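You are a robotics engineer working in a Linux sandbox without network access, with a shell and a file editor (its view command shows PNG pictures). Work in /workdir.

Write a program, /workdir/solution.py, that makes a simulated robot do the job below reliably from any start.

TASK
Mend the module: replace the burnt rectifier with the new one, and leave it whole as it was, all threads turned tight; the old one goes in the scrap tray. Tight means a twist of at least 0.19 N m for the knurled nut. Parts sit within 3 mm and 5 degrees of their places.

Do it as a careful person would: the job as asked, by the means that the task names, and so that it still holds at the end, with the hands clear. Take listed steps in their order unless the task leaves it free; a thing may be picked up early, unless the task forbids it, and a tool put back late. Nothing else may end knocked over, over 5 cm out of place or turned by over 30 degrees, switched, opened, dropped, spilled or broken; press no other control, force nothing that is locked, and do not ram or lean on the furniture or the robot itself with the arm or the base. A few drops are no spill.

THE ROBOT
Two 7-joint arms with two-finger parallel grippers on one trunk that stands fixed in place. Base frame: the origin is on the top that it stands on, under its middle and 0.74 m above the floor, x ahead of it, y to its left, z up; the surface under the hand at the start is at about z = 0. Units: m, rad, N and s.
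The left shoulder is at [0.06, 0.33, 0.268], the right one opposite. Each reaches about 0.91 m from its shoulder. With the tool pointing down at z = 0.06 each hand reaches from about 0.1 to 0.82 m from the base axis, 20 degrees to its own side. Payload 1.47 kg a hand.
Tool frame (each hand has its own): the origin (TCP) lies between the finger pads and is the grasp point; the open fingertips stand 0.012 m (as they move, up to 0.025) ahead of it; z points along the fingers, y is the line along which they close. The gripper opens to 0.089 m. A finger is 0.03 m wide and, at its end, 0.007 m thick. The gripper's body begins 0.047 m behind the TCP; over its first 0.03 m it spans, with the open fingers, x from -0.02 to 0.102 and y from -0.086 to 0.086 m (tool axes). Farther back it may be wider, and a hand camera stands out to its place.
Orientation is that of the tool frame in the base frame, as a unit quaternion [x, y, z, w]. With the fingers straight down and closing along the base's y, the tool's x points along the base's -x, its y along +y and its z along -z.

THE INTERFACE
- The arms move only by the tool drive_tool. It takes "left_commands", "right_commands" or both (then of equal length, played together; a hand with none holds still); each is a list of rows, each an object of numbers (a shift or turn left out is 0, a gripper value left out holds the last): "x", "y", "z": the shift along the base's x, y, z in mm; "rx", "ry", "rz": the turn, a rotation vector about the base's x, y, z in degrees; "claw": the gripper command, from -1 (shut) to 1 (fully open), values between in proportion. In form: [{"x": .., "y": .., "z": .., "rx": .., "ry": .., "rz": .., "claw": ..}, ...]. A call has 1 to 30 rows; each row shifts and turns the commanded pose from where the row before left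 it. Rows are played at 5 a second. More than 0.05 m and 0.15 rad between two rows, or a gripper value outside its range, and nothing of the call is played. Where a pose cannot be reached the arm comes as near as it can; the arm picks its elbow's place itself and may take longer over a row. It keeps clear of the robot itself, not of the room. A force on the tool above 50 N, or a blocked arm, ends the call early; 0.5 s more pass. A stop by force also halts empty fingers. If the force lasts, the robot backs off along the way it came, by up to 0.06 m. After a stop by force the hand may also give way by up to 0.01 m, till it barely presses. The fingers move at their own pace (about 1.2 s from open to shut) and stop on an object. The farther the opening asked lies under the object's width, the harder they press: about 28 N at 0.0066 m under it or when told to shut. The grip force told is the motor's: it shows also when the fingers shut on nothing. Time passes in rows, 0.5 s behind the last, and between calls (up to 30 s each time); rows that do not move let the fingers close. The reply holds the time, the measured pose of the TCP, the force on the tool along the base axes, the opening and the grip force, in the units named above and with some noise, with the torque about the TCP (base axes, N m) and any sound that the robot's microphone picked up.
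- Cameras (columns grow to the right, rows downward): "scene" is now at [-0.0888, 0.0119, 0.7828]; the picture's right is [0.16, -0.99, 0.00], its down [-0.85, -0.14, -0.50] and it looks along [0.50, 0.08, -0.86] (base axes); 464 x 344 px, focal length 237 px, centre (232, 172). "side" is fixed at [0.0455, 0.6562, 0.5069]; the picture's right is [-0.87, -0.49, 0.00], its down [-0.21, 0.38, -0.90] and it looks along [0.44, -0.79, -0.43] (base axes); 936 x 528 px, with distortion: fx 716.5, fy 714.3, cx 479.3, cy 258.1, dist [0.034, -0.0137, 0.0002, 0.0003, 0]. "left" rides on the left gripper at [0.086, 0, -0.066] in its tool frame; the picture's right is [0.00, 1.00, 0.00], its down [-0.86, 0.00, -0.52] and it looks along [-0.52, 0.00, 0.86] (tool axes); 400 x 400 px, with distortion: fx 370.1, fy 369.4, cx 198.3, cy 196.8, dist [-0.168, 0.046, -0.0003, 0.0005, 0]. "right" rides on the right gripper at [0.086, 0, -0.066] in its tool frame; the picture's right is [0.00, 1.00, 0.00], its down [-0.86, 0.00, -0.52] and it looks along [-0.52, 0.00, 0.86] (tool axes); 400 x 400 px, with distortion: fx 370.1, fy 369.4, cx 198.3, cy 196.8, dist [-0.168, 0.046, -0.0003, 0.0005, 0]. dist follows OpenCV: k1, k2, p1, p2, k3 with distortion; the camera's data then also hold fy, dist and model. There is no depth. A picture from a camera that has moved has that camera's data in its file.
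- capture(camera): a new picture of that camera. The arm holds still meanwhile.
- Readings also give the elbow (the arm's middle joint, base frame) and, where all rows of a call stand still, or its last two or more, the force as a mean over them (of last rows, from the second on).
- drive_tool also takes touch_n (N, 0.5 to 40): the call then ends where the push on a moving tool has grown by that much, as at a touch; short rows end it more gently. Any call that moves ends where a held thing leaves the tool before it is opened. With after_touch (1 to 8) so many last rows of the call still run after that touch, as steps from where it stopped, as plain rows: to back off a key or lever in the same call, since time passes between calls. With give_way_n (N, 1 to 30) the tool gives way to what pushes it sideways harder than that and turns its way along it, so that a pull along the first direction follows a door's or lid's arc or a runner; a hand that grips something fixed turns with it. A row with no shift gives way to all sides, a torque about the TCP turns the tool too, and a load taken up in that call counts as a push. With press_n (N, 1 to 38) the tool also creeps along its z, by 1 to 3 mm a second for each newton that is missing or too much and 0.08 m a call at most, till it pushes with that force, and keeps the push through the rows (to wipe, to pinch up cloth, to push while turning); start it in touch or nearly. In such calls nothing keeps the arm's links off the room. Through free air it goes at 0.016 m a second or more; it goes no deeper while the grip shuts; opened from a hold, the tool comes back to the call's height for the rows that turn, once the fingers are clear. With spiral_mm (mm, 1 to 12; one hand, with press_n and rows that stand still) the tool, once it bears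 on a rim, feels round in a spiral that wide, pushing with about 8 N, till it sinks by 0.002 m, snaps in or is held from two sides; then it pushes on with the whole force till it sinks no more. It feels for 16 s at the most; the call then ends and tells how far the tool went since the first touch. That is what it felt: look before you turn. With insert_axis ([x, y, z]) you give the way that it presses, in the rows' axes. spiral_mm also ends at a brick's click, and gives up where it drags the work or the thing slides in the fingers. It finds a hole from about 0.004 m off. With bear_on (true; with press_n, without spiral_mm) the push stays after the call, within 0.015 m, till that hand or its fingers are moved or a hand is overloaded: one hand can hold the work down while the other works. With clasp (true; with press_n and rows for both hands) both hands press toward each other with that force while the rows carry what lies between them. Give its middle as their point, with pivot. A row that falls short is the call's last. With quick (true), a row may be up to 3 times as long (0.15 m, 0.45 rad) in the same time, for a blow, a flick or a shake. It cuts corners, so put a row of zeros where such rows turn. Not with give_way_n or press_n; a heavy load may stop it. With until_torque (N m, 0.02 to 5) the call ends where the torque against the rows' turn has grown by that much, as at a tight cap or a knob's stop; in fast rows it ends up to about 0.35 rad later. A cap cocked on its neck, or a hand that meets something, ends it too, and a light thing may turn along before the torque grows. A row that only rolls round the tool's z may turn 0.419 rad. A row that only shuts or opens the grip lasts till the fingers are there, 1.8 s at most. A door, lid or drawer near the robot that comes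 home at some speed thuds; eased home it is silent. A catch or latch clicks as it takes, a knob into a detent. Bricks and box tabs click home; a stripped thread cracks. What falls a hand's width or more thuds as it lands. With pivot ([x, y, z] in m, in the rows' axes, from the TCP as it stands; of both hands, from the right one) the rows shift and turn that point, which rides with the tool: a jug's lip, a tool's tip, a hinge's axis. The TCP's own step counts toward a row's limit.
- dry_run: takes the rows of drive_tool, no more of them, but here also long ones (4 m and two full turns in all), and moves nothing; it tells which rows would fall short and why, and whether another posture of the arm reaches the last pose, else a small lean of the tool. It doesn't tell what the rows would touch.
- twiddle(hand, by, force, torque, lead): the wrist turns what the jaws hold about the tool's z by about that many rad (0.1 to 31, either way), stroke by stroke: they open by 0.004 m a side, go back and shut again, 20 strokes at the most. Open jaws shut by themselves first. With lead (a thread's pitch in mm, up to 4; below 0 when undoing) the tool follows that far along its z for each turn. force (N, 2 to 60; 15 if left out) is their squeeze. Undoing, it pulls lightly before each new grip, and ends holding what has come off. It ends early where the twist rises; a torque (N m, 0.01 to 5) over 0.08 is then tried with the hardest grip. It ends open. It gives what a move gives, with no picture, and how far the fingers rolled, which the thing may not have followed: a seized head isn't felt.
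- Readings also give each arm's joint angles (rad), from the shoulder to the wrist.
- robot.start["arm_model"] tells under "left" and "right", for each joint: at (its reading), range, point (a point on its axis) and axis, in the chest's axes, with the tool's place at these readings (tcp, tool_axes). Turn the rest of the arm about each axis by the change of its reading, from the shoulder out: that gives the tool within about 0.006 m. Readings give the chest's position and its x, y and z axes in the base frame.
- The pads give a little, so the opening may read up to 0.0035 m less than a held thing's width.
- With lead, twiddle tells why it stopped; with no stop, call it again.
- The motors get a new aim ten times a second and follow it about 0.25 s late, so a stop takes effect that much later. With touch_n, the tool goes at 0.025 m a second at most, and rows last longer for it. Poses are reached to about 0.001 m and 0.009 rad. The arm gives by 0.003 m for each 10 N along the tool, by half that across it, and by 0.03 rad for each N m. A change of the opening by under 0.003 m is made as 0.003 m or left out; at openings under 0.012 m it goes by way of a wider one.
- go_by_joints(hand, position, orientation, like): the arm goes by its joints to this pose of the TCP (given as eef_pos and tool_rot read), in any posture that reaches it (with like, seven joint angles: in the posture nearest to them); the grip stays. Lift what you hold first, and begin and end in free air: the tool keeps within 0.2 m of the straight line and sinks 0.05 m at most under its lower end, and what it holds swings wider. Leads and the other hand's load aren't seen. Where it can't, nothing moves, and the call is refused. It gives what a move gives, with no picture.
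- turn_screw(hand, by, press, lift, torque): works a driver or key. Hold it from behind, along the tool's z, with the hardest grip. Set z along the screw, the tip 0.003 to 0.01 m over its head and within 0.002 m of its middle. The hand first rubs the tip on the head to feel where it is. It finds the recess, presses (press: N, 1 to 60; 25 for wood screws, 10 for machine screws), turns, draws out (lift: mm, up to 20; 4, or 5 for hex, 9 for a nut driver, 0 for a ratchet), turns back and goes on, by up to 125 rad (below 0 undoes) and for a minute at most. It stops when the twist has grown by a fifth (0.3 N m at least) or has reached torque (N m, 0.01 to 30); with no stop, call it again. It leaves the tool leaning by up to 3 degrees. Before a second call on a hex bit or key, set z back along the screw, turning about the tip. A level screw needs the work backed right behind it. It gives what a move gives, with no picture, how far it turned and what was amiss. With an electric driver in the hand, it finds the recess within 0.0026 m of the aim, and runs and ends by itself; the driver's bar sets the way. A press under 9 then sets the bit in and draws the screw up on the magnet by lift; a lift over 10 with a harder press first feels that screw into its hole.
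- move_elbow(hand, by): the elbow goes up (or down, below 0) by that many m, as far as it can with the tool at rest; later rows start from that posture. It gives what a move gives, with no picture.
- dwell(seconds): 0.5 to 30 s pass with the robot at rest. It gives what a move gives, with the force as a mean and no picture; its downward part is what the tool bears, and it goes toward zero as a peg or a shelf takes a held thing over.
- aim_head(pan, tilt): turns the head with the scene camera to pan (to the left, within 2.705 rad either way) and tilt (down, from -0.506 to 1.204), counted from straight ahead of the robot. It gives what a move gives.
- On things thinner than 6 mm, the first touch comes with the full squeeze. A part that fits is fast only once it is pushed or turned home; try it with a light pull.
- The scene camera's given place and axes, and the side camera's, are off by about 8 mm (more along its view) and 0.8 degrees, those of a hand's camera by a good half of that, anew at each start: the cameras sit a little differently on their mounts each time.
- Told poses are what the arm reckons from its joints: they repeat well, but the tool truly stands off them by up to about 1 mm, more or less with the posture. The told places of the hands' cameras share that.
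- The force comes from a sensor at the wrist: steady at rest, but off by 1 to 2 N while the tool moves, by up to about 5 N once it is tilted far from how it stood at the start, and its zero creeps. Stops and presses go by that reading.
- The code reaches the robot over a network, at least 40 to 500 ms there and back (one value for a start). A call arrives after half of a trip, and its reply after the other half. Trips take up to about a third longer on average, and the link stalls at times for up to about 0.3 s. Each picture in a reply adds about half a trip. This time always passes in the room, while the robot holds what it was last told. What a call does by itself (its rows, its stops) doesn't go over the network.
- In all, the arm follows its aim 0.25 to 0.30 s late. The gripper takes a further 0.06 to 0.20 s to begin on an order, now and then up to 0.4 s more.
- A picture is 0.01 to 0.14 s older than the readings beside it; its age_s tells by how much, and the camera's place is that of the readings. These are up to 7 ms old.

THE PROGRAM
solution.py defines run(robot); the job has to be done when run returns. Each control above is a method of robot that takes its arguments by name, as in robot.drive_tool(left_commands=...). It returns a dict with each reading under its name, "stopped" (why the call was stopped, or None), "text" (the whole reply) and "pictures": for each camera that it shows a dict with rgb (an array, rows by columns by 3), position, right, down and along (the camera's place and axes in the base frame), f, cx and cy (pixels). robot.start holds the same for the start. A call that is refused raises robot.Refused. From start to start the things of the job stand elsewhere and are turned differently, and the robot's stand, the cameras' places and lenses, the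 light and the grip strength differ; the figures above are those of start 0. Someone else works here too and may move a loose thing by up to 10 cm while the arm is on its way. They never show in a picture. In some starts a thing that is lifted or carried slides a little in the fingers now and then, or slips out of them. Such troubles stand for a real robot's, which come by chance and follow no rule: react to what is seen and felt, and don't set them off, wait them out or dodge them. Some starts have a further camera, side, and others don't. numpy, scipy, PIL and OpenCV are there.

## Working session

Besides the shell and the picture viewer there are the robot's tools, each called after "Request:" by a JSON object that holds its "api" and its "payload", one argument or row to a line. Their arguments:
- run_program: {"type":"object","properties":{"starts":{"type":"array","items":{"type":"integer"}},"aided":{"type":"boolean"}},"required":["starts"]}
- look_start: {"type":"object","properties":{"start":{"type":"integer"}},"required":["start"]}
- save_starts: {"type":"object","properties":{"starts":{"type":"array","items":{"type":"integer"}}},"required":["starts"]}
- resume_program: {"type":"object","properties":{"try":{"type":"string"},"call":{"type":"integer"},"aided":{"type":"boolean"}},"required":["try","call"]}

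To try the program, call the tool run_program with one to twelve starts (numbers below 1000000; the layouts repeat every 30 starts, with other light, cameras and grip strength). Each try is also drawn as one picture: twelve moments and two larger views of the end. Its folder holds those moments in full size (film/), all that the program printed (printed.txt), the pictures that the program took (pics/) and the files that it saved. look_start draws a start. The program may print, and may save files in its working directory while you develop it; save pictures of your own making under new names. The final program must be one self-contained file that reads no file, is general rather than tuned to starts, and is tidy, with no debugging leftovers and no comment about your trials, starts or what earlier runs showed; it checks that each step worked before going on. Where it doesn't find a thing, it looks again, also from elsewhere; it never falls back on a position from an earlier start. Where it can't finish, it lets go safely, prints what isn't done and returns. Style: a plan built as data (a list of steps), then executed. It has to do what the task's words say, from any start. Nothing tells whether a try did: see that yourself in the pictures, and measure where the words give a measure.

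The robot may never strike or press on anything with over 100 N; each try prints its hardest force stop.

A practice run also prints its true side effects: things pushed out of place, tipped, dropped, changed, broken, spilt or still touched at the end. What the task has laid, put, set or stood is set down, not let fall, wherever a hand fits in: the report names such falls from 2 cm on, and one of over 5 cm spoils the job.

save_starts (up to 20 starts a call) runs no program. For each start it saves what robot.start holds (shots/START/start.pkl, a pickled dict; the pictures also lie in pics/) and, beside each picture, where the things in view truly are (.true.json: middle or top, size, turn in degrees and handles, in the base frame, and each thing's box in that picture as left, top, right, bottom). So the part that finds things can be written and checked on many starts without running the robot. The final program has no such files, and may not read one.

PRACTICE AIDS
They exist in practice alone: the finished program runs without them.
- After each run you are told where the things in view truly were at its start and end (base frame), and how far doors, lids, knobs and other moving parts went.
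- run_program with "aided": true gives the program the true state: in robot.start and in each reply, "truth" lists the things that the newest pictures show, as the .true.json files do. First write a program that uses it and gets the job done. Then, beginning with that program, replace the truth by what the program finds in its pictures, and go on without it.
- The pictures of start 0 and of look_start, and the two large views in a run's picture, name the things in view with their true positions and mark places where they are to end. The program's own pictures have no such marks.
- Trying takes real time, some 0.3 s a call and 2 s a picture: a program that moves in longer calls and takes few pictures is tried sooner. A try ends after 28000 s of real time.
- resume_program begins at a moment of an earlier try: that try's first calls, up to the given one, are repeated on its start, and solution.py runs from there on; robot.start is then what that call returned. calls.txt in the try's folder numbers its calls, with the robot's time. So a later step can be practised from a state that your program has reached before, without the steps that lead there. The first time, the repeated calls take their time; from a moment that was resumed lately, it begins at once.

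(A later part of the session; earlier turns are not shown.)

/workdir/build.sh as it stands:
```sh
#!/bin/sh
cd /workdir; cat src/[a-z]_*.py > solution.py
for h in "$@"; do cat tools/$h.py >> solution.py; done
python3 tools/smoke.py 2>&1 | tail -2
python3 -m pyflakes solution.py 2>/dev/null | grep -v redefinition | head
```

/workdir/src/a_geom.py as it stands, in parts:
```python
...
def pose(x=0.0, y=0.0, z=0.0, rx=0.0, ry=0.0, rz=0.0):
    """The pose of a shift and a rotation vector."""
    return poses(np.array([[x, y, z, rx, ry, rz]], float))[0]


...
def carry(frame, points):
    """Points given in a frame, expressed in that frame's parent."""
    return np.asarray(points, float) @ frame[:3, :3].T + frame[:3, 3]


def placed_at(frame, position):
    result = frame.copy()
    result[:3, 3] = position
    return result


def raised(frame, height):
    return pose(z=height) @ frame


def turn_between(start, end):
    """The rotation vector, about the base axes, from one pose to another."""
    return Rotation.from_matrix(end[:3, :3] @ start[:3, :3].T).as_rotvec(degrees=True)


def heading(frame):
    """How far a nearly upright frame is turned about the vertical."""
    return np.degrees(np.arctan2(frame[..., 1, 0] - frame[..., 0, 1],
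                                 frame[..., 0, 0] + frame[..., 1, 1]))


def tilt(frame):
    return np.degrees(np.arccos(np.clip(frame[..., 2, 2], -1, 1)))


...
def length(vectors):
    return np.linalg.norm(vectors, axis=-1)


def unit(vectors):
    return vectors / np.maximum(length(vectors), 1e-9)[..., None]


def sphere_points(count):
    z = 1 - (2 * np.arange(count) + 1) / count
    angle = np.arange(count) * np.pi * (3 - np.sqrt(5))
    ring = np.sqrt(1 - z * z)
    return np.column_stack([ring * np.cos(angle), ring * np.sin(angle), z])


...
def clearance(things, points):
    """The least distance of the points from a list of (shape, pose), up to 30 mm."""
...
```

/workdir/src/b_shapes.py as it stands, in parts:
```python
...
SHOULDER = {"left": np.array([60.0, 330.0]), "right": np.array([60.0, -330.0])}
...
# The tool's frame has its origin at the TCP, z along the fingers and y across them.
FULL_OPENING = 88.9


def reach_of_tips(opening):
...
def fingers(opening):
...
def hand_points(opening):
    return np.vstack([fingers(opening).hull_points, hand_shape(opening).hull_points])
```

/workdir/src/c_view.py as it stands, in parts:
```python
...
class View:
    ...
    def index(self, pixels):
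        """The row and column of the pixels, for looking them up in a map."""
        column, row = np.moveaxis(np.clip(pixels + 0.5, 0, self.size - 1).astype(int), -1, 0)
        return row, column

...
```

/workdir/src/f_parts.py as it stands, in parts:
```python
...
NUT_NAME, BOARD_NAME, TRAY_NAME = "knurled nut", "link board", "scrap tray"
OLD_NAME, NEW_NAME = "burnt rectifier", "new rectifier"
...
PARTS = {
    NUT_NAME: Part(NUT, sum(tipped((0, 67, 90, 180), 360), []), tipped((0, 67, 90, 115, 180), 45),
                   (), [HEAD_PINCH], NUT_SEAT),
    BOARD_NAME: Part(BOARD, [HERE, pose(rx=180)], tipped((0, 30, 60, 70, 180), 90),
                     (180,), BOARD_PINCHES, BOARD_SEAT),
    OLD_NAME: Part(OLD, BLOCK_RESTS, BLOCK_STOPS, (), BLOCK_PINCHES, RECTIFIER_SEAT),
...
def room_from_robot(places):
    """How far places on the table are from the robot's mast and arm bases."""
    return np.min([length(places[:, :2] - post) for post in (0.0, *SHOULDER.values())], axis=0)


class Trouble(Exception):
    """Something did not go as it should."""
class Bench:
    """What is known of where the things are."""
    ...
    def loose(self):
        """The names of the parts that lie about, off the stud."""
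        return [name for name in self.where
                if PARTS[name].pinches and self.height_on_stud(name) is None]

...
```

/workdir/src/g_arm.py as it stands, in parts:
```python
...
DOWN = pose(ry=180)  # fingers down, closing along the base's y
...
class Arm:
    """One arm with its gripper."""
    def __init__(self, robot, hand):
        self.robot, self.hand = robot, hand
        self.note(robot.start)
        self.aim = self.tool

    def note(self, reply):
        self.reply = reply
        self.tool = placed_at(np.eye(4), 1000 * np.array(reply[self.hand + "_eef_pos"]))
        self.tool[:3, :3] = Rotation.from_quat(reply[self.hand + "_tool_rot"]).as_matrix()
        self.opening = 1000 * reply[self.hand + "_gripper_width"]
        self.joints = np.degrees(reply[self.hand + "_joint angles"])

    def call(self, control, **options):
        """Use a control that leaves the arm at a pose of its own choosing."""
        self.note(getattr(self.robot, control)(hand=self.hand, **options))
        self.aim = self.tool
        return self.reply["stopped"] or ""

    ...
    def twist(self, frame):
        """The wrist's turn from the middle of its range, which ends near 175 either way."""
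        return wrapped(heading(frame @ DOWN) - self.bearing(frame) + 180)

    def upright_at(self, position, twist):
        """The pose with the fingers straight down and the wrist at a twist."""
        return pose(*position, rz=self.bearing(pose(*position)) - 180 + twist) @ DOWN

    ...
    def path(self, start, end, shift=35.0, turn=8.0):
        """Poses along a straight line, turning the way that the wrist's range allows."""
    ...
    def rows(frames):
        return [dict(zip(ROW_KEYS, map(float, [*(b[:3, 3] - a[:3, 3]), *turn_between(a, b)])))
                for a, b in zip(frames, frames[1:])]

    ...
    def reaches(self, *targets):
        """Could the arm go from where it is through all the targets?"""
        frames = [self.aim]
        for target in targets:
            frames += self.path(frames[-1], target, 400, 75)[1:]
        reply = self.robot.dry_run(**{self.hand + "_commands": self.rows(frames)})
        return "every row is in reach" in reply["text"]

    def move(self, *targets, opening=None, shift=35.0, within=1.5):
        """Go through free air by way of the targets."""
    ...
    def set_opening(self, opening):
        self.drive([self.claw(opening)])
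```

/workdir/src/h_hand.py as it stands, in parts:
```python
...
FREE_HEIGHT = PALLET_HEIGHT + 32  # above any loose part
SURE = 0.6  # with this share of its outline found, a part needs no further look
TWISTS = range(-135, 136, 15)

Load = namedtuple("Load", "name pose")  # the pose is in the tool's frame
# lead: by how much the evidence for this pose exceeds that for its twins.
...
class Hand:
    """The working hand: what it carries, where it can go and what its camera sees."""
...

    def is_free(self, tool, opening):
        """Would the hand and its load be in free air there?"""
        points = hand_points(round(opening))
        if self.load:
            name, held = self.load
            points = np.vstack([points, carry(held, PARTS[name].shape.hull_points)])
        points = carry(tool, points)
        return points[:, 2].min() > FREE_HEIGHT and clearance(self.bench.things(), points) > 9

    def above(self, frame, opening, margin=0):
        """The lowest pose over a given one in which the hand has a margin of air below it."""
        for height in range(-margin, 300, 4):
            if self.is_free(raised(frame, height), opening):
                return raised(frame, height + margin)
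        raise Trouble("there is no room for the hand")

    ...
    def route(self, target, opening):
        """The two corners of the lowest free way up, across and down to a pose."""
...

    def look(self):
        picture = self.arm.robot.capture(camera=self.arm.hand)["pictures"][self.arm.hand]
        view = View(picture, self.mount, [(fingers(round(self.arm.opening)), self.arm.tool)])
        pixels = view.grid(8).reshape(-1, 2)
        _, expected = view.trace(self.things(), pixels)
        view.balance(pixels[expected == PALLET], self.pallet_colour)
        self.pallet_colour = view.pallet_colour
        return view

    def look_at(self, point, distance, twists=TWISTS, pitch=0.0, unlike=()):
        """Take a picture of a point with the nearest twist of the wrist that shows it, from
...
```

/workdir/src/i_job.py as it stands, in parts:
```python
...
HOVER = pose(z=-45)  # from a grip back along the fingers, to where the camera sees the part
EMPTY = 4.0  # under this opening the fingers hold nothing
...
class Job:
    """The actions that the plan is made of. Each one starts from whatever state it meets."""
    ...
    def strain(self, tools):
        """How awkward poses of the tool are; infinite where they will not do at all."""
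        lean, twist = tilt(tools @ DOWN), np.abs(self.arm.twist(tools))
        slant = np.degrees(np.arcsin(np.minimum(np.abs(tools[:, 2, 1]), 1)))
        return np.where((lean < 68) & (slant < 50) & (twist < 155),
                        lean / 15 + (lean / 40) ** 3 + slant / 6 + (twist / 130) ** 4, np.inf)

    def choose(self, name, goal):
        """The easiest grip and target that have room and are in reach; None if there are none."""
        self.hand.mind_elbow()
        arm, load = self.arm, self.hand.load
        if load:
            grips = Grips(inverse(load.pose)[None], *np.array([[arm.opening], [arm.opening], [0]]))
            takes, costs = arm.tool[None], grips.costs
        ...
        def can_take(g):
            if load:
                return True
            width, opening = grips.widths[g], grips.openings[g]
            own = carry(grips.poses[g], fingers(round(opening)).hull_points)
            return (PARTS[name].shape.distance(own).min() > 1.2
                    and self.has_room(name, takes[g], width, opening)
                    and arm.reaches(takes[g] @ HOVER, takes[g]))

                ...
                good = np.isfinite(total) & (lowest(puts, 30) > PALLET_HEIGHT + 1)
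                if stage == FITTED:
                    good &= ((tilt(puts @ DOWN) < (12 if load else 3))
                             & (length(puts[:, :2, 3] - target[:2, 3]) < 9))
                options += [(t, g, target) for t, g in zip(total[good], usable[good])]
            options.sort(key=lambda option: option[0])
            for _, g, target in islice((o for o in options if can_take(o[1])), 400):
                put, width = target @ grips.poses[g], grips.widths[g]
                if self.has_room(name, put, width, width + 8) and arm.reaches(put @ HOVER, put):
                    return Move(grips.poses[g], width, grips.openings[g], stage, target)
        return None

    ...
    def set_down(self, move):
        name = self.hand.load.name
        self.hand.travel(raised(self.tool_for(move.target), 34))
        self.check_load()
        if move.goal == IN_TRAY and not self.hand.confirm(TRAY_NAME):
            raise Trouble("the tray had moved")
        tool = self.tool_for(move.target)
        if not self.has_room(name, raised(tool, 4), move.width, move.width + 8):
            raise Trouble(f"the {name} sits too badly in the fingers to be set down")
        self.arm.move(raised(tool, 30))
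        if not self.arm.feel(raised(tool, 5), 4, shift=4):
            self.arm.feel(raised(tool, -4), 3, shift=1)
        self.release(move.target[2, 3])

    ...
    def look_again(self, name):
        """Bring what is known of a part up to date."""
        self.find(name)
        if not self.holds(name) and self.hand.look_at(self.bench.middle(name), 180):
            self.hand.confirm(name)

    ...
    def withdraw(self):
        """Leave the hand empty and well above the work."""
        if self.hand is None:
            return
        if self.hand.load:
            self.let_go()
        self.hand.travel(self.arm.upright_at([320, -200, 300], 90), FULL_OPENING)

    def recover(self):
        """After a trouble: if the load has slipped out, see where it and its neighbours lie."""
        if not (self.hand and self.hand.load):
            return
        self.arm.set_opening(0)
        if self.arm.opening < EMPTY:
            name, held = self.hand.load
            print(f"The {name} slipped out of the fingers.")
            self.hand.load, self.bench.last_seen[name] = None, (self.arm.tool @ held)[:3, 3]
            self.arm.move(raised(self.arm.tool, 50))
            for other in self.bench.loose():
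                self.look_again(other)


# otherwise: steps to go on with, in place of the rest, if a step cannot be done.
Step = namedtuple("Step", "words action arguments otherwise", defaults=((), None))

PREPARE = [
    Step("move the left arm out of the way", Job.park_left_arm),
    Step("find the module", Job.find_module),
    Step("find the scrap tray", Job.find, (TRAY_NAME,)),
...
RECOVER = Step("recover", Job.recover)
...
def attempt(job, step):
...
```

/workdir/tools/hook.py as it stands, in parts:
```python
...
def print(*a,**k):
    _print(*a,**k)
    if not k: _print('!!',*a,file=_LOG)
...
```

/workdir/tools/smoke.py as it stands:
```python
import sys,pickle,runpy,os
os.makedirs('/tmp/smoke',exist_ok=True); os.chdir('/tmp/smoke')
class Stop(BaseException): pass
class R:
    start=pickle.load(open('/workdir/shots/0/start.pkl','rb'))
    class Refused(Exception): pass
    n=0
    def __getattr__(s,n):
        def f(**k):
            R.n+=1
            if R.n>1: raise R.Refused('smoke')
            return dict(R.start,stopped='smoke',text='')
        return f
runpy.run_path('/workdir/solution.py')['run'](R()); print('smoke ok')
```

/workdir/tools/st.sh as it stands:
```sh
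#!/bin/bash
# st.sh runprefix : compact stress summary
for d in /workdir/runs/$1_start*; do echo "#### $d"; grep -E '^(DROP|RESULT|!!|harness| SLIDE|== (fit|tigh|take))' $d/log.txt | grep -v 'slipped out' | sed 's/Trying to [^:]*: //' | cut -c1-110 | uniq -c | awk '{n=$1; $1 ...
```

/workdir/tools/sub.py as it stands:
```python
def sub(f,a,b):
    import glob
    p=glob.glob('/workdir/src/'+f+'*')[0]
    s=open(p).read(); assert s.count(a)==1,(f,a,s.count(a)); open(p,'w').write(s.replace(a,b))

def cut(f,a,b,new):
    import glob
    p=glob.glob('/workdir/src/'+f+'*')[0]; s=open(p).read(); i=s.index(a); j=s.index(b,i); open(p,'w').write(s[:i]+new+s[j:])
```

Request:
{"api": "run_program", "payload": {
  "starts": [522,529,514,511],
  "aided": true
}}

```text
start 522: the program ran to its end; ended at 932 s after 2094 calls; force stops 0; side effects: none; picture: runs/030_start522/film.png
truly, at the start (base frame, m): new rectifier middle [0.393, -0.042, 0.026], turned 30.0 degrees; link board middle [0.313, -0.02, 0.071], turned -90.0 degrees; knurled nut middle [0.313, -0.02, 0.08], turned -90.0 degrees; burnt rectifier middle [0.313, -0.02, 0.063], turned -90.0 degrees; scrap tray top [0.353, 0.145, 0.019], turned -90.0 degrees; scrap tray middle [0.353, 0.145, 0.029], turned -90.0 degrees; leaflet middle [0.564, -0.02, 0.148], turned -90.0 degrees; heat sink middle [0.313, -0.02, 0.047], turned -90.0 degrees; rework pallet middle [0.393, -0.02, 0.016], turned -90.0 degrees
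truly, at the end (base frame, m): new rectifier middle [0.2, 0.032, 0.026], turned 100.0 degrees; link board middle [0.318, -0.164, 0.022], turned -100.0 degrees; knurled nut middle [0.207, -0.064, 0.029], turned -133.0 degrees; burnt rectifier middle [0.354, 0.146, 0.03], turned -80.0 degrees; scrap tray top [0.353, 0.145, 0.019], turned -90.0 degrees; heat sink middle [0.313, -0.02, 0.047], turned -90.0 degrees; rework pallet middle [0.393, -0.02, 0.016], turned -90.0 degrees; scrap tray middle [0.353, 0.145, 0.029], turned -90.0 degrees; leaflet middle [0.564, -0.02, 0.148], turned -90.0 degrees; blue plug middle [0.282, 0.685, 0.007], turned -90.0 degrees
Not done: fit the new rectifier, red corner to red dot; fit the link b

start 529: the program ran to its end; ended at 1585 s after 903 calls; force stops 0; side effects: none; picture: runs/030_start529/film.png
truly, at the start (base frame, m): new rectifier middle [0.494, -0.054, 0.026], turned 9.0 degrees; link board middle [0.413, -0.02, 0.071], turned -90.0 degrees; knurled nut middle [0.413, -0.02, 0.08], turned -90.0 degrees; burnt rectifier middle [0.413, -0.02, 0.063], turned -90.0 degrees; scrap tray top [0.453, 0.145, 0.019], turned -90.0 degrees; scrap tray middle [0.453, 0.145, 0.029], turned -90.0 degrees; heat sink middle [0.413, -0.02, 0.047], turned -90.0 degrees; rework pallet middle [0.493, -0.02, 0.016], turned -90.0 degrees; leaflet middle [0.664, -0.02, 0.148], turned -90.0 degrees
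truly, at the end (base frame, m): new rectifier middle [0.413, -0.02, 0.063], turned -90.0 degrees; link board middle [0.413, -0.02, 0.071], turned -90.0 degrees; knurled nut middle [0.413, -0.02, 0.08], turned 37.0 degrees; burnt rectifier middle [0.455, 0.149, 0.03], turned -100.0 degrees; scrap tray top [0.454, 0.148, 0.019], turned -92.0 degrees; heat sink middle [0.413, -0.02, 0.047], turned -89.0 degrees; rework pallet middle [0.493, -0.02, 0.016], turned -90.0 degrees; blue plug middle [0.382, 0.685, 0.007], turned -90.0 degrees; leaflet middle [0.664, -0.02, 0.148], turned -90.0 degrees
The module is mended.

start 514: the program ran to its end; ended at 1793 s after 1010 calls; force stops 0; side effects: none; picture: runs/030_start514/film.png
truly, at the start (base frame, m): new rectifier middle [0.329, -0.016, 0.026], turned -66.0 degrees; link board middle [0.263, -0.02, 0.071], turned -90.0 degrees; knurled nut middle [0.263, -0.02, 0.08], turned -90.0 degrees; burnt rectifier middle [0.263, -0.02, 0.063], turned -90.0 degrees; scrap tray top [0.303, 0.145, 0.019], turned -90.0 degrees; leaflet middle [0.514, -0.02, 0.148], turned -90.0 degrees; scrap tray middle [0.303, 0.145, 0.029], turned -90.0 degrees; heat sink middle [0.263, -0.02, 0.047], turned -90.0 degrees; rework pallet middle [0.343, -0.02, 0.016], turned -90.0 degrees
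truly, at the end (base frame, m): new rectifier middle [0.262, -0.02, 0.063], turned -89.0 degrees; link board middle [0.262, -0.02, 0.071], turned -89.0 degrees; knurled nut middle [0.263, -0.02, 0.08], turned 6.0 degrees; burnt rectifier middle [0.302, 0.145, 0.03], turned 119.0 degrees; scrap tray top [0.304, 0.145, 0.019], turned -90.0 degrees; heat sink middle [0.263, -0.02, 0.047], turned -90.0 degrees; leaflet middle [0.514, -0.02, 0.148], turned -90.0 degrees; rework pallet middle [0.343, -0.02, 0.016], turned -90.0 degrees; blue plug middle [0.232, 0.685, 0.007], turned -90.0 degrees; scrap tray middle [0.304, 0.145, 0.029], turned -90.0 degrees; test meter middle [0.462, 0.72, 0.07], turned -90.0 degrees
The module is mended.

start 511: the program ran to its end; ended at 1858 s after 885 calls; force stops 0; side effects: none; picture: runs/030_start511/film.png
truly, at the start (base frame, m): new rectifier middle [0.317, -0.212, 0.02], turned -51.0 degrees; link board middle [0.313, 0.03, 0.071], turned -90.0 degrees; knurled nut middle [0.313, 0.03, 0.08], turned -90.0 degrees; burnt rectifier middle [0.313, 0.03, 0.063], turned -90.0 degrees; scrap tray top [0.353, 0.195, 0.019], turned -90.0 degrees; scrap tray middle [0.353, 0.195, 0.029], turned -90.0 degrees; heat sink middle [0.313, 0.03, 0.047], turned -90.0 degrees; leaflet middle [0.564, 0.03, 0.148], turned -90.0 degrees; rework pallet middle [0.393, 0.03, 0.016], turned -90.0 degrees
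truly, at the end (base frame, m): new rectifier middle [0.313, 0.03, 0.063], turned -89.0 degrees; link board middle [0.313, 0.031, 0.071], turned -89.0 degrees; knurled nut middle [0.313, 0.03, 0.08], turned 143.0 degrees; burnt rectifier middle [0.355, 0.203, 0.03], turned 100.0 degrees; scrap tray top [0.354, 0.203, 0.019], turned -86.0 degrees; heat sink middle [0.313, 0.03, 0.047], turned -89.0 degrees; rework pallet middle [0.393, 0.03, 0.016], turned -90.0 degrees; leaflet middle [0.564, 0.03, 0.148], turned -90.0 degrees; scrap tray middle [0.354, 0.203, 0.029], turned -86.0 degrees; blue plug middle [0.282, 0.735, 0.007], turned -90.0 degrees
The module is mended.
```

```bash
cd /workdir && tools/st.sh 030 | cut -c1-420; grep -v '   dry' runs/030_start522/log.txt | grep -v square | awk '/== stress/{f=1} f' | head -70 | cut -c1-260
```

```text
#### /workdir/runs/030_start511
 DROP new rectifier r84 a311 lean0 | RESULT new rectifier True 37
 DROP knurled nut r30 a201 lean0 | RESULT knurled nut True 55
 DROP link board r74 a160 lean0 | SLIDE link board (324.6 120.2 15.1 y12.6 t0.0) [20. 0. 0.] | !! no grip on the link board had room. | RESULT link board True 71
 harness Trouble('the burnt rectifier had moved') | DROP new rectifier r8 a281 lean6 | RESULT new rectifier True 63
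 DROP knurled nut r39 a330 lean21 | SLIDE knurled nut (305.1 0.2 65.2 y-151.4 t90.3) [-40. 0. 0.] | !! no grip on the knurled nut had room. | RESULT knurled nut True 71
 DROP link board r24 a220 lean13 | RESULT link board True 62
 DROP burnt rectifier r39 a306 lean0 | !! the tray had moved. | RESULT burnt rectifier True 67
 DROP new rectifier r43 a152 lean0 | RESULT new rectifier True 59
 DROP knurled nut r6 a309 lean0 | RESULT knurled nut True 57
 DROP link board r80 a307 lean0 | RESULT link board True 52
 DROP burnt rectifier r54 a160 lean0 | RESULT burnt rectifier True 55
 == fit the new rectifier, red corner to red dot call 780 cpu 145 | == fit the link board call 804 cpu 146 | == tighten the nut call 841 cpu 149 | == take the hand clear call 883 cpu 152 | !! The module is mended. |
#### /workdir/runs/030_start514
 !! the arm stopped: stopped in row 6 (right hand): the held thing left the tool; the commanded pose is now the | DROP new rectifier r62 a384 lean0 | RESULT new rectifier True 94
 DROP knurled nut r7 a386 lean0 | RESULT knurled nut True 54
 DROP link board r84 a280 lean0 | RESULT link board True 52
 DROP burnt rectifier r71 a267 lean0 | RESULT burnt rectifier True 53
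 DROP new rectifier r77 a301 lean0 | RESULT new rectifier True 54
 DROP knurled nut r14 a231 lean0 | RESULT knurled nut True 54
 DROP link board r75 a176 lean-36 | RESULT link board True 59
 DROP burnt rectifier r34 a305 lean0 | RESULT burnt rectifier True 73
 DROP new rectifier r83 a287 lean0 | RESULT new rectifier True 57
 DROP knurled nut r21 a308 lean0 | RESULT knurled nut True 87
 DROP link board r89 a241 lean-20 | RESULT link board True 39
 DROP burnt rectifier r49 a258 lean9 | RESULT burnt rectifier True 64
 == fit the new rectifier, red corner to red dot call 895 cpu 183 | == fit the link board call 920 cpu 185 | == tighten the nut call 963 cpu 188 | == take the hand clear call 1009 cpu 192 | !! The module is mended. |
#### /workdir/runs/030_start522
 DROP new rectifier r79 a242 lean0 | RESULT new rectifier True 51
 DROP knurled nut r58 a290 lean-29 | !! the arm fell short. | RESULT knurled nut True 51
10x harness Trouble('the arm fell short') | == fit the new rectifier, red corner to red dot call 1424 cpu 53 |10x !! the arm fell short. | == take the hand clear call 2084 cpu 64 |10x !! the arm fell short. | !! Not done: fit the new rectifier, red corner to red dot; fit the link b |
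#### /workdir/runs/030_start529
 DROP new rectifier r44 a354 lean0 | SLIDE new rectifier (411.9 -110.1 30.0 y-171.7 t90.5) [40. 0. 0.] | !! no grip on the new rectifier had room. | RESULT new rectifier True 69
 DROP knurled nut r11 a246 lean0 | RESULT knurled nut True 51
 DROP link board r29 a362 lean0 | RESULT link board True 54
 DROP burnt rectifier r28 a161 lean0 | RESULT burnt rectifier True 57
 DROP new rectifier r56 a380 lean0 | RESULT new rectifier True 54
 DROP knurled nut r37 a386 lean0 | RESULT knurled nut True 53
 DROP link board r76 a364 lean0 | RESULT link board True 35
 DROP burnt rectifier r69 a202 lean12 | SLIDE burnt rectifier (430.5 79.3 26.3 y126.3 t170.0) [-14. -14. 0.] | !! no grip on the burnt rectifier had room. | SLIDE burnt rectifier (429.6 80.6 15.2 y-170.9 t0.0) [-10. -17. 0.] | !! no grip on the burnt rectifier had room. | SLIDE burnt rectifier (428.8 76.7 15.2 y3.5 t0.0) [-39. -10. 0.] | !! no grip on the burnt rectifier had room. | RESULT burnt rectifier True 99
 DROP new rectifier r10 a339 lean-38 | RESULT new rectifier True 59
 DROP knurled nut r18 a228 lean0 | RESULT knurled nut True 52
 DROP link board r88 a315 lean0 | RESULT link board True 51
 DROP burnt rectifier r53 a252 lean0 | RESULT burnt rectifier True 53
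 == fit the new rectifier, red corner to red dot call 803 cpu 172 | == fit the link board call 819 cpu 173 | == tighten the nut call 857 cpu 176 | == take the hand clear call 902 cpu 179 | !! The module is mended. |
== stress call 119 cpu 23
 choose new rectifier aside grip (0.0 -0.0 27.2 y180.0 t0.0) open 43 target (201.8 32.6 15.1 y80.0 t0.0)
   rec new rectifier [24] (394.0 -41.2 15.3 y29.9 t0.0) q2.64 s0.75 l2029 err [ 1.   0.8 -0.2] yaw -0 tilt 0 
  #125 drive_tool {'touch_n': 5} t369 [393.6 -41.   42.2] F [0.2, -0.2, 0.1] w42.6  
DROP new rectifier r79 a242 lean0
!! The new rectifier slipped out of the fingers.
   rec knurled nut [26] (207.3 -62.4 15.0 y4.1 t0.3) q1.73 s0.68 linf err [ 1.3  0.5 -0.5] yaw 66 tilt 0 
   rec link board [28] (319.6 -163.7 15.1 y-100.1 t0.3) q2.45 s0.73 l11123 err [1.6 0.2 0.1] yaw -0 tilt 0 
   rec burnt rectifier [30] (355.6 146.1 18.8 y-80.3 t0.2) q2.20 s0.73 linf err [ 1.6  0.1 -0.7] yaw -0 tilt 0 
== aside new rectifier call 144 cpu 25
   rec new rectifier [32, 33] (243.9 17.7 15.3 y59.1 t0.9) q2.49 s0.61 l3209 err [ 0.8  0.6 -0.2] yaw 0 tilt 0 
 choose new rectifier aside grip (0.0 6.0 27.2 y90.0 t0.0) open 43 target (201.9 32.6 15.1 y100.0 t0.0)
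   rec new rectifier [34] (244.0 17.2 15.2 y59.1 t0.0) q2.52 s0.69 l1430 err [ 1.   0.2 -0.3] yaw 0 tilt 0 
  #160 drive_tool {'touch_n': 5} t417 [238.9  20.1  42.6] F [0.4, -0.1, 0.1] w42.9  
   rec new rectifier [35] (201.7 32.6 48.6 y100.0 t0.6) q2.38 s0.80 linf err [0.7 0.6 0.1] yaw -0 tilt 0 inhand d0.0
  #166 drive_tool {'touch_n': 4} t427 [195.9  31.5  46.7] F [0.2, -0.1, -0.2] w28.5  
  #167 drive_tool {'touch_n': 3} t429 [195.9  31.5  42.9] F [0.2, -0.1, 0.2] w28.5  stopped in row 7 (right hand): the force on the tool changed by as muc
   rec new rectifier [36] (201.6 32.7 15.1 y99.9 t0.1) q2.61 s0.81 l1460 err [ 1.6  0.7 -0.4] yaw -0 tilt 0 
RESULT new rectifier True 51
 choose knurled nut aside grip (0.0 0.0 43.3 y-90.0 t0.0) open 40 target (207.8 -113.4 15.1 y-40.0 t0.0)
   rec knurled nut [37] (207.4 -62.8 14.8 y8.0 t0.3) q1.81 s0.64 linf err [ 1.5  0.2 -0.7] yaw 70 tilt 0 
  #176 drive_tool {'touch_n': 5} t443 [207.3 -64.   57.5] F [0.1, -0.1, -0.4] w41.0  
DROP knurled nut r58 a290 lean-29
!! The knurled nut slipped out of the fingers.
   rec link board [39] (319.4 -164.1 15.1 y-100.1 t0.3) q2.50 s0.68 l8284 err [ 1.4 -0.1  0.1] yaw -0 tilt 0 
   rec burnt rectifier [41] (355.5 145.9 18.8 y-80.1 t0.2) q2.10 s0.70 linf err [ 1.5 -0.1 -0.7] yaw -0 tilt 0 
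   rec new rectifier [43] (201.3 32.6 15.0 y99.8 t0.1) q2.57 s0.66 l904 err [ 1.3  0.6 -0.5] yaw -0 tilt 0 
== aside knurled nut call 196 cpu 31
   rec knurled nut [45, 46] (238.0 -29.9 19.4 y69.3 t67.2) q2.28 s0.73 linf err [ 0.3  0.5 -0.4] yaw -150 tilt 67 
 choose knurled nut aside grip (-5.7 21.2 27.2 y105.0 t60.0) open 33 target (207.8 -63.4 15.1 y100.0 t0.0)
   rec knurled nut [47] (237.9 -29.7 19.4 y69.5 t67.2) q1.97 s0.57 linf err [ 0.3  0.7 -0.4] yaw -150 tilt 67 
  #212 drive_tool {'touch_n': 5} t493 [253.9 -32.9  50.9] F [0.0, 0.1, 0.2] w33.1  
   rec knurled nut [48] (208.7 -63.9 45.6 y99.9 t4.7) q2.32 s0.36 linf err [ 1.7  0.6 -3.9] yaw -126 tilt 1 inhand d-4.2
  #218 drive_tool {'touch_n': 4} t506 [184.5 -73.5  49.9] F [-0.6, -2.3, 1.4] w23.9  
  #219 drive_tool {'touch_n': 3} t508 [184.3 -73.9  43.1] F [-0.3, -2.6, 1.4] w23.9  
   SHORT from (184.8 -73.8 40.5 y-155.2 t64.8) [  51.    9.   52.  171. -100.   71.  175.] to ['(147.3 -90.9 62.2 y-155.3 t64.7)'] at (184.3 -73.9 43.0 y-155.3 t64.7) [  51.    9.   52.  171. -100.   71.  175.] clock: 510.6 | left_eef_pos: [0.2695, 0.4293, 0.3
!! Trying to aside knurled nut: the arm fell short.
RESULT knurled nut True 51
 choose link board aside grip (-0.0 -5.8 28.6 y-90.0 t50.0) open 80 target (268.7 -164.3 15.1 y-160.0 t0.0)
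   SHORT from (184.3 -73.9 43.0 y-155.3 t64.7) [  51.    9.   52.  171. -100.   71.  175.] to ['(184.3 -73.9 71.0 y-155.3 t64.7)'] at (184.3 -73.9 43.1 y-155.3 t64.7) [  51.    9.   52.  171. -100.   71.  175.] clock: 585.8 | left_eef_pos: [0.2695, 0.4293, 0.3
harness Trouble('the arm fell short')
 choose burnt rectifier aside grip (0.0 0.0 27.2 y-90.0 t0.0) open 43 target (231.8 142.6 15.1 y-40.0 t0.0)
   SHORT from (184.3 -73.9 43.1 y-155.3 t64.7) [  51.    9.   52.  171. -100.   71.  175.] to ['(184.3 -73.9 95.1 y-155.3 t64.7)'] at (184.3 -73.9 43.1 y-155.3 t64.7) [  51.    9.   52.  171. -100.   71.  175.] clock: 587.3 | left_eef_pos: [0.2695, 0.4293, 0.3
harness Trouble('the arm fell short')
 choose new rectifier aside grip (-0.0 -0.0 27.2 y90.0 t0.0) open 43 target (221.9 102.6 15.1 y140.0 t0.0)
   SHORT from (184.3 -73.9 43.1 y-155.3 t64.7) [  51.    9.   52.  171. -100.   71.  175.] to ['(184.3 -73.9 83.1 y-155.3 t64.7)'] at (184.3 -73.9 43.1 y-155.3 t64.7) [  51.    9.   52.  171. -100.   71.  175.] clock: 588.7 | left_eef_pos: [0.2695, 0.4293, 0.3
harness Trouble('the arm fell short')
 choose knurled nut aside grip (-0.0 -0.0 43.3 y30.0 t0.0) open 40 target (217.9 106.6 15.1 y140.0 t0.0)
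   SHORT from (184.3 -73.9 43.1 y-155.3 t64.7) [  51.    9.   52.  171. -100.   71.  175.] to ['(184.3 -73.9 87.1 y-155.3 t64.7)'] at (184.3 -73.9 43.1 y-155.3 t64.7) [  51.    9.   52.  171. -100.   71.  175.] clock: 603.8 | left_eef_pos: [0.2695, 0.4293, 0.3
harness Trouble('the arm fell short')
 choose link board aside grip (-0.0 -5.8 28.6 y-90.0 t50.0) open 80 target (268.7 -164.3 15.1 y-160.0 t0.0)
   SHORT from (184.3 -73.9 43.1 y-155.3 t64.7) [  51.    9.   52.  171. -100.   71.  175.] to ['(184.3 -73.9 71.1 y-155.3 t64.7)'] at (184.3 -73.9 43.0 y-155.3 t64.7) [  51.    9.   52.  171. -100.   71.  175.] clock: 679.0 | left_eef_pos: [0.2695, 0.4293, 0.3
harness Trouble('the arm fell short')
 choose burnt rectifier aside grip (0.0 0.0 27.2 y-90.0 t0.0) open 43 target (231.8 142.6 15.1 y-40.0 t0.0)
   SHORT from (184.3 -73.9 43.0 y-155.3 t64.7) [  51.    9.   52.  171. -100.   71.  175.] to ['(184.3 -73.9 95.0 y-155.3 t64.7)'] at (184.3 -73.9 43.0 y-155.3 t64.7) [  51.    9.   52.  171. -100.   71.  175.] clock: 680.5 | left_eef_pos: [0.2695, 0.4293, 0.3
harness Trouble('the arm fell short')
 choose new rectifier aside grip (-0.0 -0.0 27.2 y90.0 t0.0) open 43 target (221.9 102.6 15.1 y140.0 t0.0)
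   SHORT from (184.3 -73.9 43.0 y-155.3 t64.7) [  51.    9.   52.  171. -100.   71.  175.] to ['(184.3 -73.9 83.0 y-155.3 t64.7)'] at (184.3 -73.9 43.1 y-155.3 t64.7) [  51.    9.   52.  171. -100.   71.  175.] clock: 682.0 | left_eef_pos: [0.2695, 0.4294, 0.3
harness Trouble('the arm fell short')
 choose knurled nut aside grip (-0.0 -0.0 43.3 y30.0 t0.0) open 40 target (217.9 106.6 15.1 y140.0 t0.0)
   SHORT from (184.3 -73.9 43.1 y-155.3 t64.7) [  51.    9.   52.  171. -100.   71.  175.] to ['(184.3 -73.9 87.1 y-155.3 t64.7)'] at (184.3 -73.9 43.0 y-155.3 t64.7) [  51.    9.   52.  171. -100.   71.  175.] clock: 696.9 | left_eef_pos: [0.2695, 0.4293, 0.3
harness Trouble('the arm fell short')
 choose link board aside grip (-0.0 -5.8 28.6 y-90.0 t50.0) open 80 target (268.7 -164.3 15.1 y-160.0 t0.0)
   SHORT from (184.3 -73.9 43.0 y-155.3 t64.7) [  51.    9.   52.  171. -100.   71.  175.] to ['(184.3 -73.9 71.0 y-155.3 t64.7)'] at (184.3 -73.9 43.1 y-155.3 t64.7) [  51.    9.   52.  171. -100.   71.  175.] clock: 772.3 | left_eef_pos: [0.2695, 0.4294, 0.3
harness Trouble('the arm fell short')
 choose burnt rectifier aside grip (0.0 0.0 27.2 y-90.0 t0.0) open 43 target (231.8 142.6 15.1 y-40.0 t0.0)
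   SHORT from (184.3 -73.9 43.1 y-155.3 t64.7) [  51.    9.   52.  171. -100.   71.  175.] to ['(184.3 -73.9 95.1 y-155.3 t64.7)'] at (184.3 -73.9 43.1 y-155.3 t64.7) [  51.    9.   52.  171. -100.   71.  175.] clock: 773.9 | left_eef_pos: [0.2695, 0.4293, 0.3
harness Trouble('the arm fell short')
== fit the new rectifier, red corner to red dot call 1424 cpu 53
 choose new rectifier fitted grip (-0.0 -0.0 27.2 y90.0 t0.0) open 43 target (221.9 102.6 15.1 y140.0 t0.0)
```

```bash
cd /workdir && sed -n 212,226p runs/030_start522/calls.txt; grep '   dry' runs/030_start522/log.txt | sed -n '1,3p;40,42p' | cut -c1-200; grep square runs/030_start522/log.txt | head -12; python3 - <<'E'
import pickle,numpy as np
d=pickle.load(open('/workdir/shots/522/start.pkl','rb'))['arm_model']['right']
for k,v in d.items():
    if isinstance(v,list) and isinstance(v[0],dict):
        for j in v: print({a:np.round(b,3).tolist() for a,b in j.items()})
    else: print(k,v)
E
cat > tools/x_trap.py <<'E'


def run(robot):
    arm = Arm(robot, "right")
    print(np.round(arm.joints), np.round(arm.tool[:3, 3]), arm.opening)
    t = arm.tool
    out = unit(t[:2, 3] - SHOULDER["right"])
    side = np.array([-out[1], out[0]])
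    up = placed_at(pose(rz=heading(t @ DOWN)) @ DOWN, t[:3, 3])
    lean = turn_between(t, up)
    tests = {"up": raised(t, 30), "back": t @ HOVER, "out": pose(*(30 * out), 20) @ t,
             "side+": pose(*(30 * side), 20) @ t, "side-": pose(*(-30 * side), 20) @ t,
             "unlean10": placed_at(pose(0, 0, 0, *(lean / 6)) @ t, t[:3, 3] + [0, 0, 10]),
             "unlean": raised(up, 60), "yaw+": placed_at(pose(rz=15) @ t, t[:3, 3] + [0, 0, 20]),
             "yaw-": placed_at(pose(rz=-15) @ t, t[:3, 3] + [0, 0, 20])}
    for k, f in tests.items():
        r = robot.dry_run(right_commands=arm.rows(arm.path(t, f, 400, 75)))
        print(k, r["text"][:260].replace("\n", " "))
    r = robot.drive_tool(right_commands=[{"z": 5}] * 4)
    print(r["text"][r["text"].index("right_eef"):].replace("\n", " | "))
    for by in (0.05, -0.05):
        try:
            arm.call("move_elbow", by=by)
            print("elbow", by, np.round(arm.joints), np.round(arm.tool[:3, 3]), arm.reply["text"][-200:].replace("\n", " | "))
        except robot.Refused as e:
            print("refused", e)
        print(arm.reaches(raised(arm.tool, 30)), arm.reaches(arm.tool @ HOVER))
E
./build.sh x_trap >/dev/null
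```

```text
212 493.2 s drive_tool
213 494.5 s drive_tool
214 496.7 s drive_tool
215 501.8 s drive_tool
216 501.9 s capture
217 503.6 s drive_tool
218 505.8 s drive_tool
219 508.3 s drive_tool
220 509.7 s drive_tool
221 510.6 s drive_tool
222 510.9 s dry_run
223 511.1 s dry_run
224 511.4 s dry_run
225 511.6 s dry_run
226 511.8 s dry_run
   dry right hand would fall short: row 1, 2, 3 (row 1: the arm would meet the robot's body; short by 0.084 m and 0.628 rad; another posture of the arm reach
   dry right hand would fall short: row 1, 2, 3 (row 1: the arm would meet the robot's body; short by 0.087 m and 0.628 rad; another posture of the arm reach
   dry right hand would fall short: row 1, 2, 3 (row 1: the arm would meet the robot's body; short by 0.081 m and 0.628 rad; another posture of the arm reach
   dry right hand would fall short: row 1, 2, 3, 4 (row 1: the arm would meet the robot's body; short by 0.061 m and 0.925 rad; another posture of the arm re
   dry right hand would fall short: row 1, 2, 3 (row 1: the arm would meet the robot's body; short by 0.08 m and 0.733 rad; another posture of the arm reache
   dry right hand would fall short: row 1, 2, 3 (row 1: the arm would meet the robot's body; short by 0.091 m and 0.733 rad; another posture of the arm reach
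  #5 square [  79  -34  -46  121  -23   84 -139] -> [  39  -22  -17  122   -6   80 -144] t10 
  #26 square [ 20 -13  32 102 -11  94 105] -> [ 15 -14  36 102 -10  93 104] t39 
  #29 square [ 15 -14  36 102 -10  93 104] -> [ 15 -14  36 102 -10  93 104] t41 
  #33 square [ 17  15  37 101 -10  67 104] -> [ 49  12   1 102   0  67  97] t46 
  #41 square [ 39  23  32  91 -12  70 -59] -> [ 64  20   2  91  -1  70 -67] t61 
  #84 square [ 32 -27  34 158  16  46 -90] -> [ 62 -23   2 159  -2  44 -76] t302 
at [1.38248, -0.58695, -0.79709, 2.11028, -0.40998, 1.47411, -2.42391]
range [[-3.05433, 3.05433], [-2.02458, 2.05949], [-3.05433, 3.05433], [-0.05236, 3.15905], [-3.05433, 3.05433], [-1.65806, 3.10669], [-3.05433, 3.05433]]
point [[0.06, -0.33, 0.0], [0.06, -0.33, 0.0], [0.0296, -0.4894, 0.244], [0.0722, -0.4664, 0.2643], [0.3544, -0.2609, 0.3023], [0.3544, -0.2609, 0.3023], [0.4117, -0.2109, 0.2054]]
axis [[0.0, 0.0, 1.0], [-0.9823, 0.1873, 0.0], [-0.1037, -0.544, 0.8327], [-0.5749, 0.716, 0.3962], [0.7497, 0.6549, -0.0957], [-0.6579, 0.7531, -0.0007], [0.001, 0.0, -1.0]]
slides [False, False, False, False, False, False, False]
tcp [0.4119, -0.2109, 0.0556]
tool_axes [[-1.0, -0.0004, -0.001], [-0.0004, 1.0, 0.0], [0.001, 0.0, -1.0]]
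```

Request:
{"api": "resume_program", "payload": {
  "try": "runs/030_start522",
  "call": 221,
  "aided": true
}}

```text
start 522: the program ran to its end; ended at 516 s after 16 calls; force stops 0; side effects: none; picture: runs/031_start522/film.png
truly, at the start (base frame, m): new rectifier middle [0.393, -0.042, 0.026], turned 30.0 degrees; link board middle [0.313, -0.02, 0.071], turned -90.0 degrees; knurled nut middle [0.313, -0.02, 0.08], turned -90.0 degrees; burnt rectifier middle [0.313, -0.02, 0.063], turned -90.0 degrees; scrap tray top [0.353, 0.145, 0.019], turned -90.0 degrees; scrap tray middle [0.353, 0.145, 0.029], turned -90.0 degrees; leaflet middle [0.564, -0.02, 0.148], turned -90.0 degrees; heat sink middle [0.313, -0.02, 0.047], turned -90.0 degrees; rework pallet middle [0.393, -0.02, 0.016], turned -90.0 degrees
truly, at the end (base frame, m): new rectifier middle [0.2, 0.032, 0.026], turned 100.0 degrees; link board middle [0.318, -0.164, 0.022], turned -100.0 degrees; knurled nut middle [0.207, -0.064, 0.029], turned -133.0 degrees; burnt rectifier middle [0.354, 0.146, 0.03], turned -80.0 degrees; scrap tray top [0.353, 0.145, 0.019], turned -90.0 degrees; heat sink middle [0.313, -0.02, 0.047], turned -90.0 degrees; rework pallet middle [0.393, -0.02, 0.016], turned -90.0 degrees; scrap tray middle [0.353, 0.145, 0.029], turned -90.0 degrees; leaflet middle [0.564, -0.02, 0.148], turned -90.0 degrees; blue plug middle [0.282, 0.685, 0.007], turned -90.0 degrees
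  51.    9.   52.  171. -100.   71.  175.] [184. -74.  43.] 33.099999999999994
up right hand would fall short: row 1 (row 1: the arm would meet the robot's body; short by 0.03 m and 0.0 rad; another posture of the arm reaches the last pose)
back right hand would fall short: row 1 (row 1: the arm would meet the robot's body; short by 0.045 m and 0.0 rad; another posture of the arm reaches the last pose)
out every row is in reach
side+ every row is in reach
side- right hand would fall short: row 1 (row 1: the arm would meet the robot's body; short by 0.036 m and 0.0 rad; another posture of the arm reaches the last pose)
unlean10 right hand would fall short: row 1 (row 1: the arm would meet the robot's body; short by 0.01 m and 0.175 rad; another posture of the arm reaches the last pose)
unlean right hand would fall short: row 1 (row 1: the arm would meet the robot's body; short by 0.06 m and 1.134 rad; another posture of the arm reaches the last pose)
yaw+ right hand would fall short: row 1 (row 1: the arm would meet the robot's body; short by 0.02 m and 0.262 rad; no clear posture reaches the last pose from here; it does with the tool turned by [-0.087, -0.07, -0.244] rad about the base axes)
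yaw- every row is in reach
right_eef_pos: [0.1843, -0.0739, 0.0432] | right_tool_rot: [0.825, 0.181, 0.523, -0.114] | right_force: [-0.3, -2.6, 1.5] | right_ft_torque: [0.02, 0.17, 0.29] | right_gripper_width: 0.0331 | right_finger_force: 0.1 | right_joint angles: [0.895, 0.159, 0.911, 2.99, -1.744, 1.241, 3.056] | right_elbow: [0.0761, -0.2431, 0.5519] | right hand out of reach, approached as far as the arm can: row 1 (row 1: the arm would meet the robot's body; short by 0.005 m and 0.0 rad) | right joints allow a turn about the tool's z of: [0.0, -6.109] | chest position: [0.0001, -0.0002, 0.2679] | chest axes: [[1.0, 0.0, 0.0], [0.0, 1.0, 0.0], [0.0, 0.0, 1.0]] | head pan, tilt: [0.002, 1.152]
elbow 0.05 [  51.    9.   52.  171. -100.   71.  175.] [184. -74.  43.] ight hand out of reach, approached as far as the arm can: row 1 | chest position: [0.0001, -0.0002, 0.2679] | chest axes: [[1.0, 0.0, 0.0], [0.0, 1.0, 0.0], [0.0, 0.0, 1.0]] | head pan, tilt: [0.002, 1.152]
False False
elbow -0.05 [  51.    9.   52.  171. -100.   71.  175.] [184. -74.  43.] ight hand out of reach, approached as far as the arm can: row 1 | chest position: [0.0001, -0.0002, 0.2679] | chest axes: [[1.0, 0.0, 0.0], [0.0, 1.0, 0.0], [0.0, 0.0, 1.0]] | head pan, tilt: [0.002, 1.152]
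False False
```

```bash
cd /workdir && python3 - <<'E'
exec(open('/workdir/tools/sub.py').read())
sub('g_','''        self.note(robot.start)
        self.aim = self.tool
''','''        self.note(robot.start)
        self.aim = self.tool
        self.cramped = False
''')
sub('g_','''                self.aim = self.tool
                raise Trouble("the arm fell short")
''','''                self.aim, self.cramped = self.tool, True
                raise Trouble("the arm fell short")
''')
sub('h_','''TWISTS = range(-135, 136, 15)
''','''TWISTS = range(-135, 136, 15)
REST = np.array([320.0, -200.0, 300.0])  # in easy reach and well above the work
''')
cut('h_','    def is_free(self','    def above(self','''    def points(self, opening):
        """Points of the hand and its load, in the tool's frame."""
        points = hand_points(round(opening))
        if self.load is None:
            return points
        name, held = self.load
        return np.vstack([points, carry(held, PARTS[name].shape.hull_points)])

    def is_free(self, tool, opening):
        """Would the hand and its load be in free air there?"""
        points = carry(tool, self.points(opening))
        return points[:, 2].min() > FREE_HEIGHT and clearance(self.bench.things(), points) > 9

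''')
sub('h_','''    def look(self):
''','''    def work_free(self):
        """Edge out of a cramped posture, by whatever small moves the arm can still make,
        until it can take the hand to its resting place."""
        arm, things, points = self.arm, self.bench.things(), self.points(self.arm.opening)

        def cost(step):
            room = min(clearance(things, carry(frame, points))
                       for frame in arm.path(arm.aim, step, 6, 4)[1:])
            return length(step[:3, 3] - REST) + length(turn_between(step, rest)) - 20 * min(room, 3)

        for _ in range(12):
            tool = arm.aim = arm.tool
            rest = arm.upright_at(REST, np.clip(arm.twist(tool), -120, 120))
            way = *self.route(rest, arm.opening), rest
            if arm.reaches(*way):
                arm.cramped = False
                arm.move(*way, shift=20)
                return
            turns = 15 * unit(turn_between(tool, rest)), (0, 0, 0), (0, 0, 15), (0, 0, -15)
            steps = [placed_at(pose(0, 0, 0, *turn) @ tool, tool[:3, 3] + 25 * shift)
                     for turn in turns for shift in sphere_points(40)[:20]]
            step = next(filter(arm.reaches, sorted(steps, key=cost)), None)
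            if step is None:
                break
            arm.feel(step, 8, shift=3)
        raise Trouble("the arm is stuck")

    def look(self):
''')
sub('i_','''        lean, twist = tilt(tools @ DOWN), np.abs(self.arm.twist(tools))
        slant = np.degrees(np.arcsin(np.minimum(np.abs(tools[:, 2, 1]), 1)))
        return np.where((lean < 68) & (slant < 50) & (twist < 155),
                        lean / 15 + (lean / 40) ** 3 + slant / 6 + (twist / 130) ** 4, np.inf)
''','''        lean, twist = tilt(tools @ DOWN), np.abs(self.arm.twist(tools))
        slant = np.degrees(np.arcsin(np.minimum(np.abs(tools[:, 2, 1]), 1)))
        crowding = np.maximum(320 - room_from_robot(tools @ [0, 0, -WRIST, 1]), 0)
        cost = (lean / 15 + (lean / 40) ** 3 + lean * crowding / 1000
                + slant / 6 + (twist / 130) ** 4)
        return np.where((lean < 68) & (slant < 50) & (twist < 155), cost, np.inf)

    def can_visit(self, tool):
        """Can the arm bring the hand along its fingers to a pose, and get away again?"""
        return self.arm.reaches(tool @ HOVER, tool, tool @ HOVER, raised(tool @ HOVER, 40))
''')
sub('i_','''                    and arm.reaches(takes[g] @ HOVER, takes[g]))''','''                    and self.can_visit(takes[g]))''')
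sub('i_','''and arm.reaches(put @ HOVER, put):''','''and self.can_visit(put):''')
sub('i_','''            raise Trouble(f"the {name} sits too badly in the fingers to be set down")
''','''            raise Trouble(f"the {name} sits too badly in the fingers to be set down")
        if not self.can_visit(tool):
            raise Trouble(f"the arm is too cramped to set the {name} down")
''')
sub('i_','''self.arm.upright_at([320, -200, 300], 90)''','''self.arm.upright_at(REST, 90)''')
cut('i_','    def recover(self):','# otherwise: steps','''    def recover(self):
        """After a trouble: free the arm if it fell short, and if the load has slipped out,
        see where it and its neighbours lie."""
        if self.hand is None:
            return
        if self.arm.cramped:
            self.hand.work_free()
        if self.hand.load is None:
            return
        self.arm.set_opening(0)
        if self.arm.opening < EMPTY:
            name, held = self.hand.load
            print(f"The {name} slipped out of the fingers.")
            self.hand.load, self.bench.last_seen[name] = None, (self.arm.tool @ held)[:3, 3]
            self.arm.move(raised(self.arm.tool, 50))
            for other in self.bench.loose():
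                self.look_again(other)


''')
sub('b_','''FULL_OPENING = 88.9
''','''FULL_OPENING = 88.9
WRIST = 247.0  # how far the wrist's middle lies behind the TCP
''')
E
cat > tools/x_trap.py <<'E'


def run(robot):
    job = Job(robot)
    job.bench = Bench(pose(314, -19.5, 15, rz=-90)); job.hand = Hand(job.arm, job.bench)
    job.bench.where = {NUT_NAME: pose(208, -64, 15), NEW_NAME: pose(201.5, 32.6, 15, rz=100),
                       BOARD_NAME: pose(319.4, -164, 15, rz=-100), TRAY_NAME: pose(354, 145, 15, rz=-90)}
    arm = job.arm; arm.cramped = True
    feel = arm.feel
    def f(*a, **k):
        r = feel(*a, **k); print("step", r, np.round(arm.tool[:3, 3]), round(tilt(arm.tool @ DOWN)), np.round(arm.joints)); return r
    arm.feel = f
    print(attempt(job, RECOVER), np.round(arm.tool[:3, 3]), np.round(arm.joints), arm.reply["clock"])
    job.hand.look_at(np.array([314, -20, 60.]), 200)
    print(np.round(arm.joints))
E
./build.sh x_trap | tail -1
```

```text
R.Refused: smoke
```

Request:
{"api": "resume_program", "payload": {
  "try": "runs/030_start522",
  "call": 221,
  "aided": true
}}

```text
start 522: the program ran to its end; ended at 528 s after 10 calls; force stops 0; side effects: none; picture: runs/032_start522/film.png
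truly, at the start (base frame, m): new rectifier middle [0.393, -0.042, 0.026], turned 30.0 degrees; link board middle [0.313, -0.02, 0.071], turned -90.0 degrees; knurled nut middle [0.313, -0.02, 0.08], turned -90.0 degrees; burnt rectifier middle [0.313, -0.02, 0.063], turned -90.0 degrees; scrap tray top [0.353, 0.145, 0.019], turned -90.0 degrees; scrap tray middle [0.353, 0.145, 0.029], turned -90.0 degrees; leaflet middle [0.564, -0.02, 0.148], turned -90.0 degrees; heat sink middle [0.313, -0.02, 0.047], turned -90.0 degrees; rework pallet middle [0.393, -0.02, 0.016], turned -90.0 degrees
truly, at the end (base frame, m): new rectifier middle [0.2, 0.032, 0.026], turned 100.0 degrees; link board middle [0.318, -0.164, 0.022], turned -100.0 degrees; knurled nut middle [0.207, -0.064, 0.029], turned -133.0 degrees; burnt rectifier middle [0.354, 0.146, 0.03], turned -80.0 degrees; scrap tray top [0.353, 0.145, 0.019], turned -90.0 degrees; heat sink middle [0.313, -0.02, 0.047], turned -90.0 degrees; rework pallet middle [0.393, -0.02, 0.016], turned -90.0 degrees; scrap tray middle [0.353, 0.145, 0.029], turned -90.0 degrees; leaflet middle [0.564, -0.02, 0.148], turned -90.0 degrees; blue plug middle [0.282, 0.685, 0.007], turned -90.0 degrees
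step False [202. -67.  57.] 52 [ 44. -13.  43. 171. -97.  39. 163.]
True [ 320. -200.  301.] [ 74. -47. -33. 136. -23.  86.  72.] 522.5
[ 35.  -6.  14. 135.   2.  51.  42.]
```

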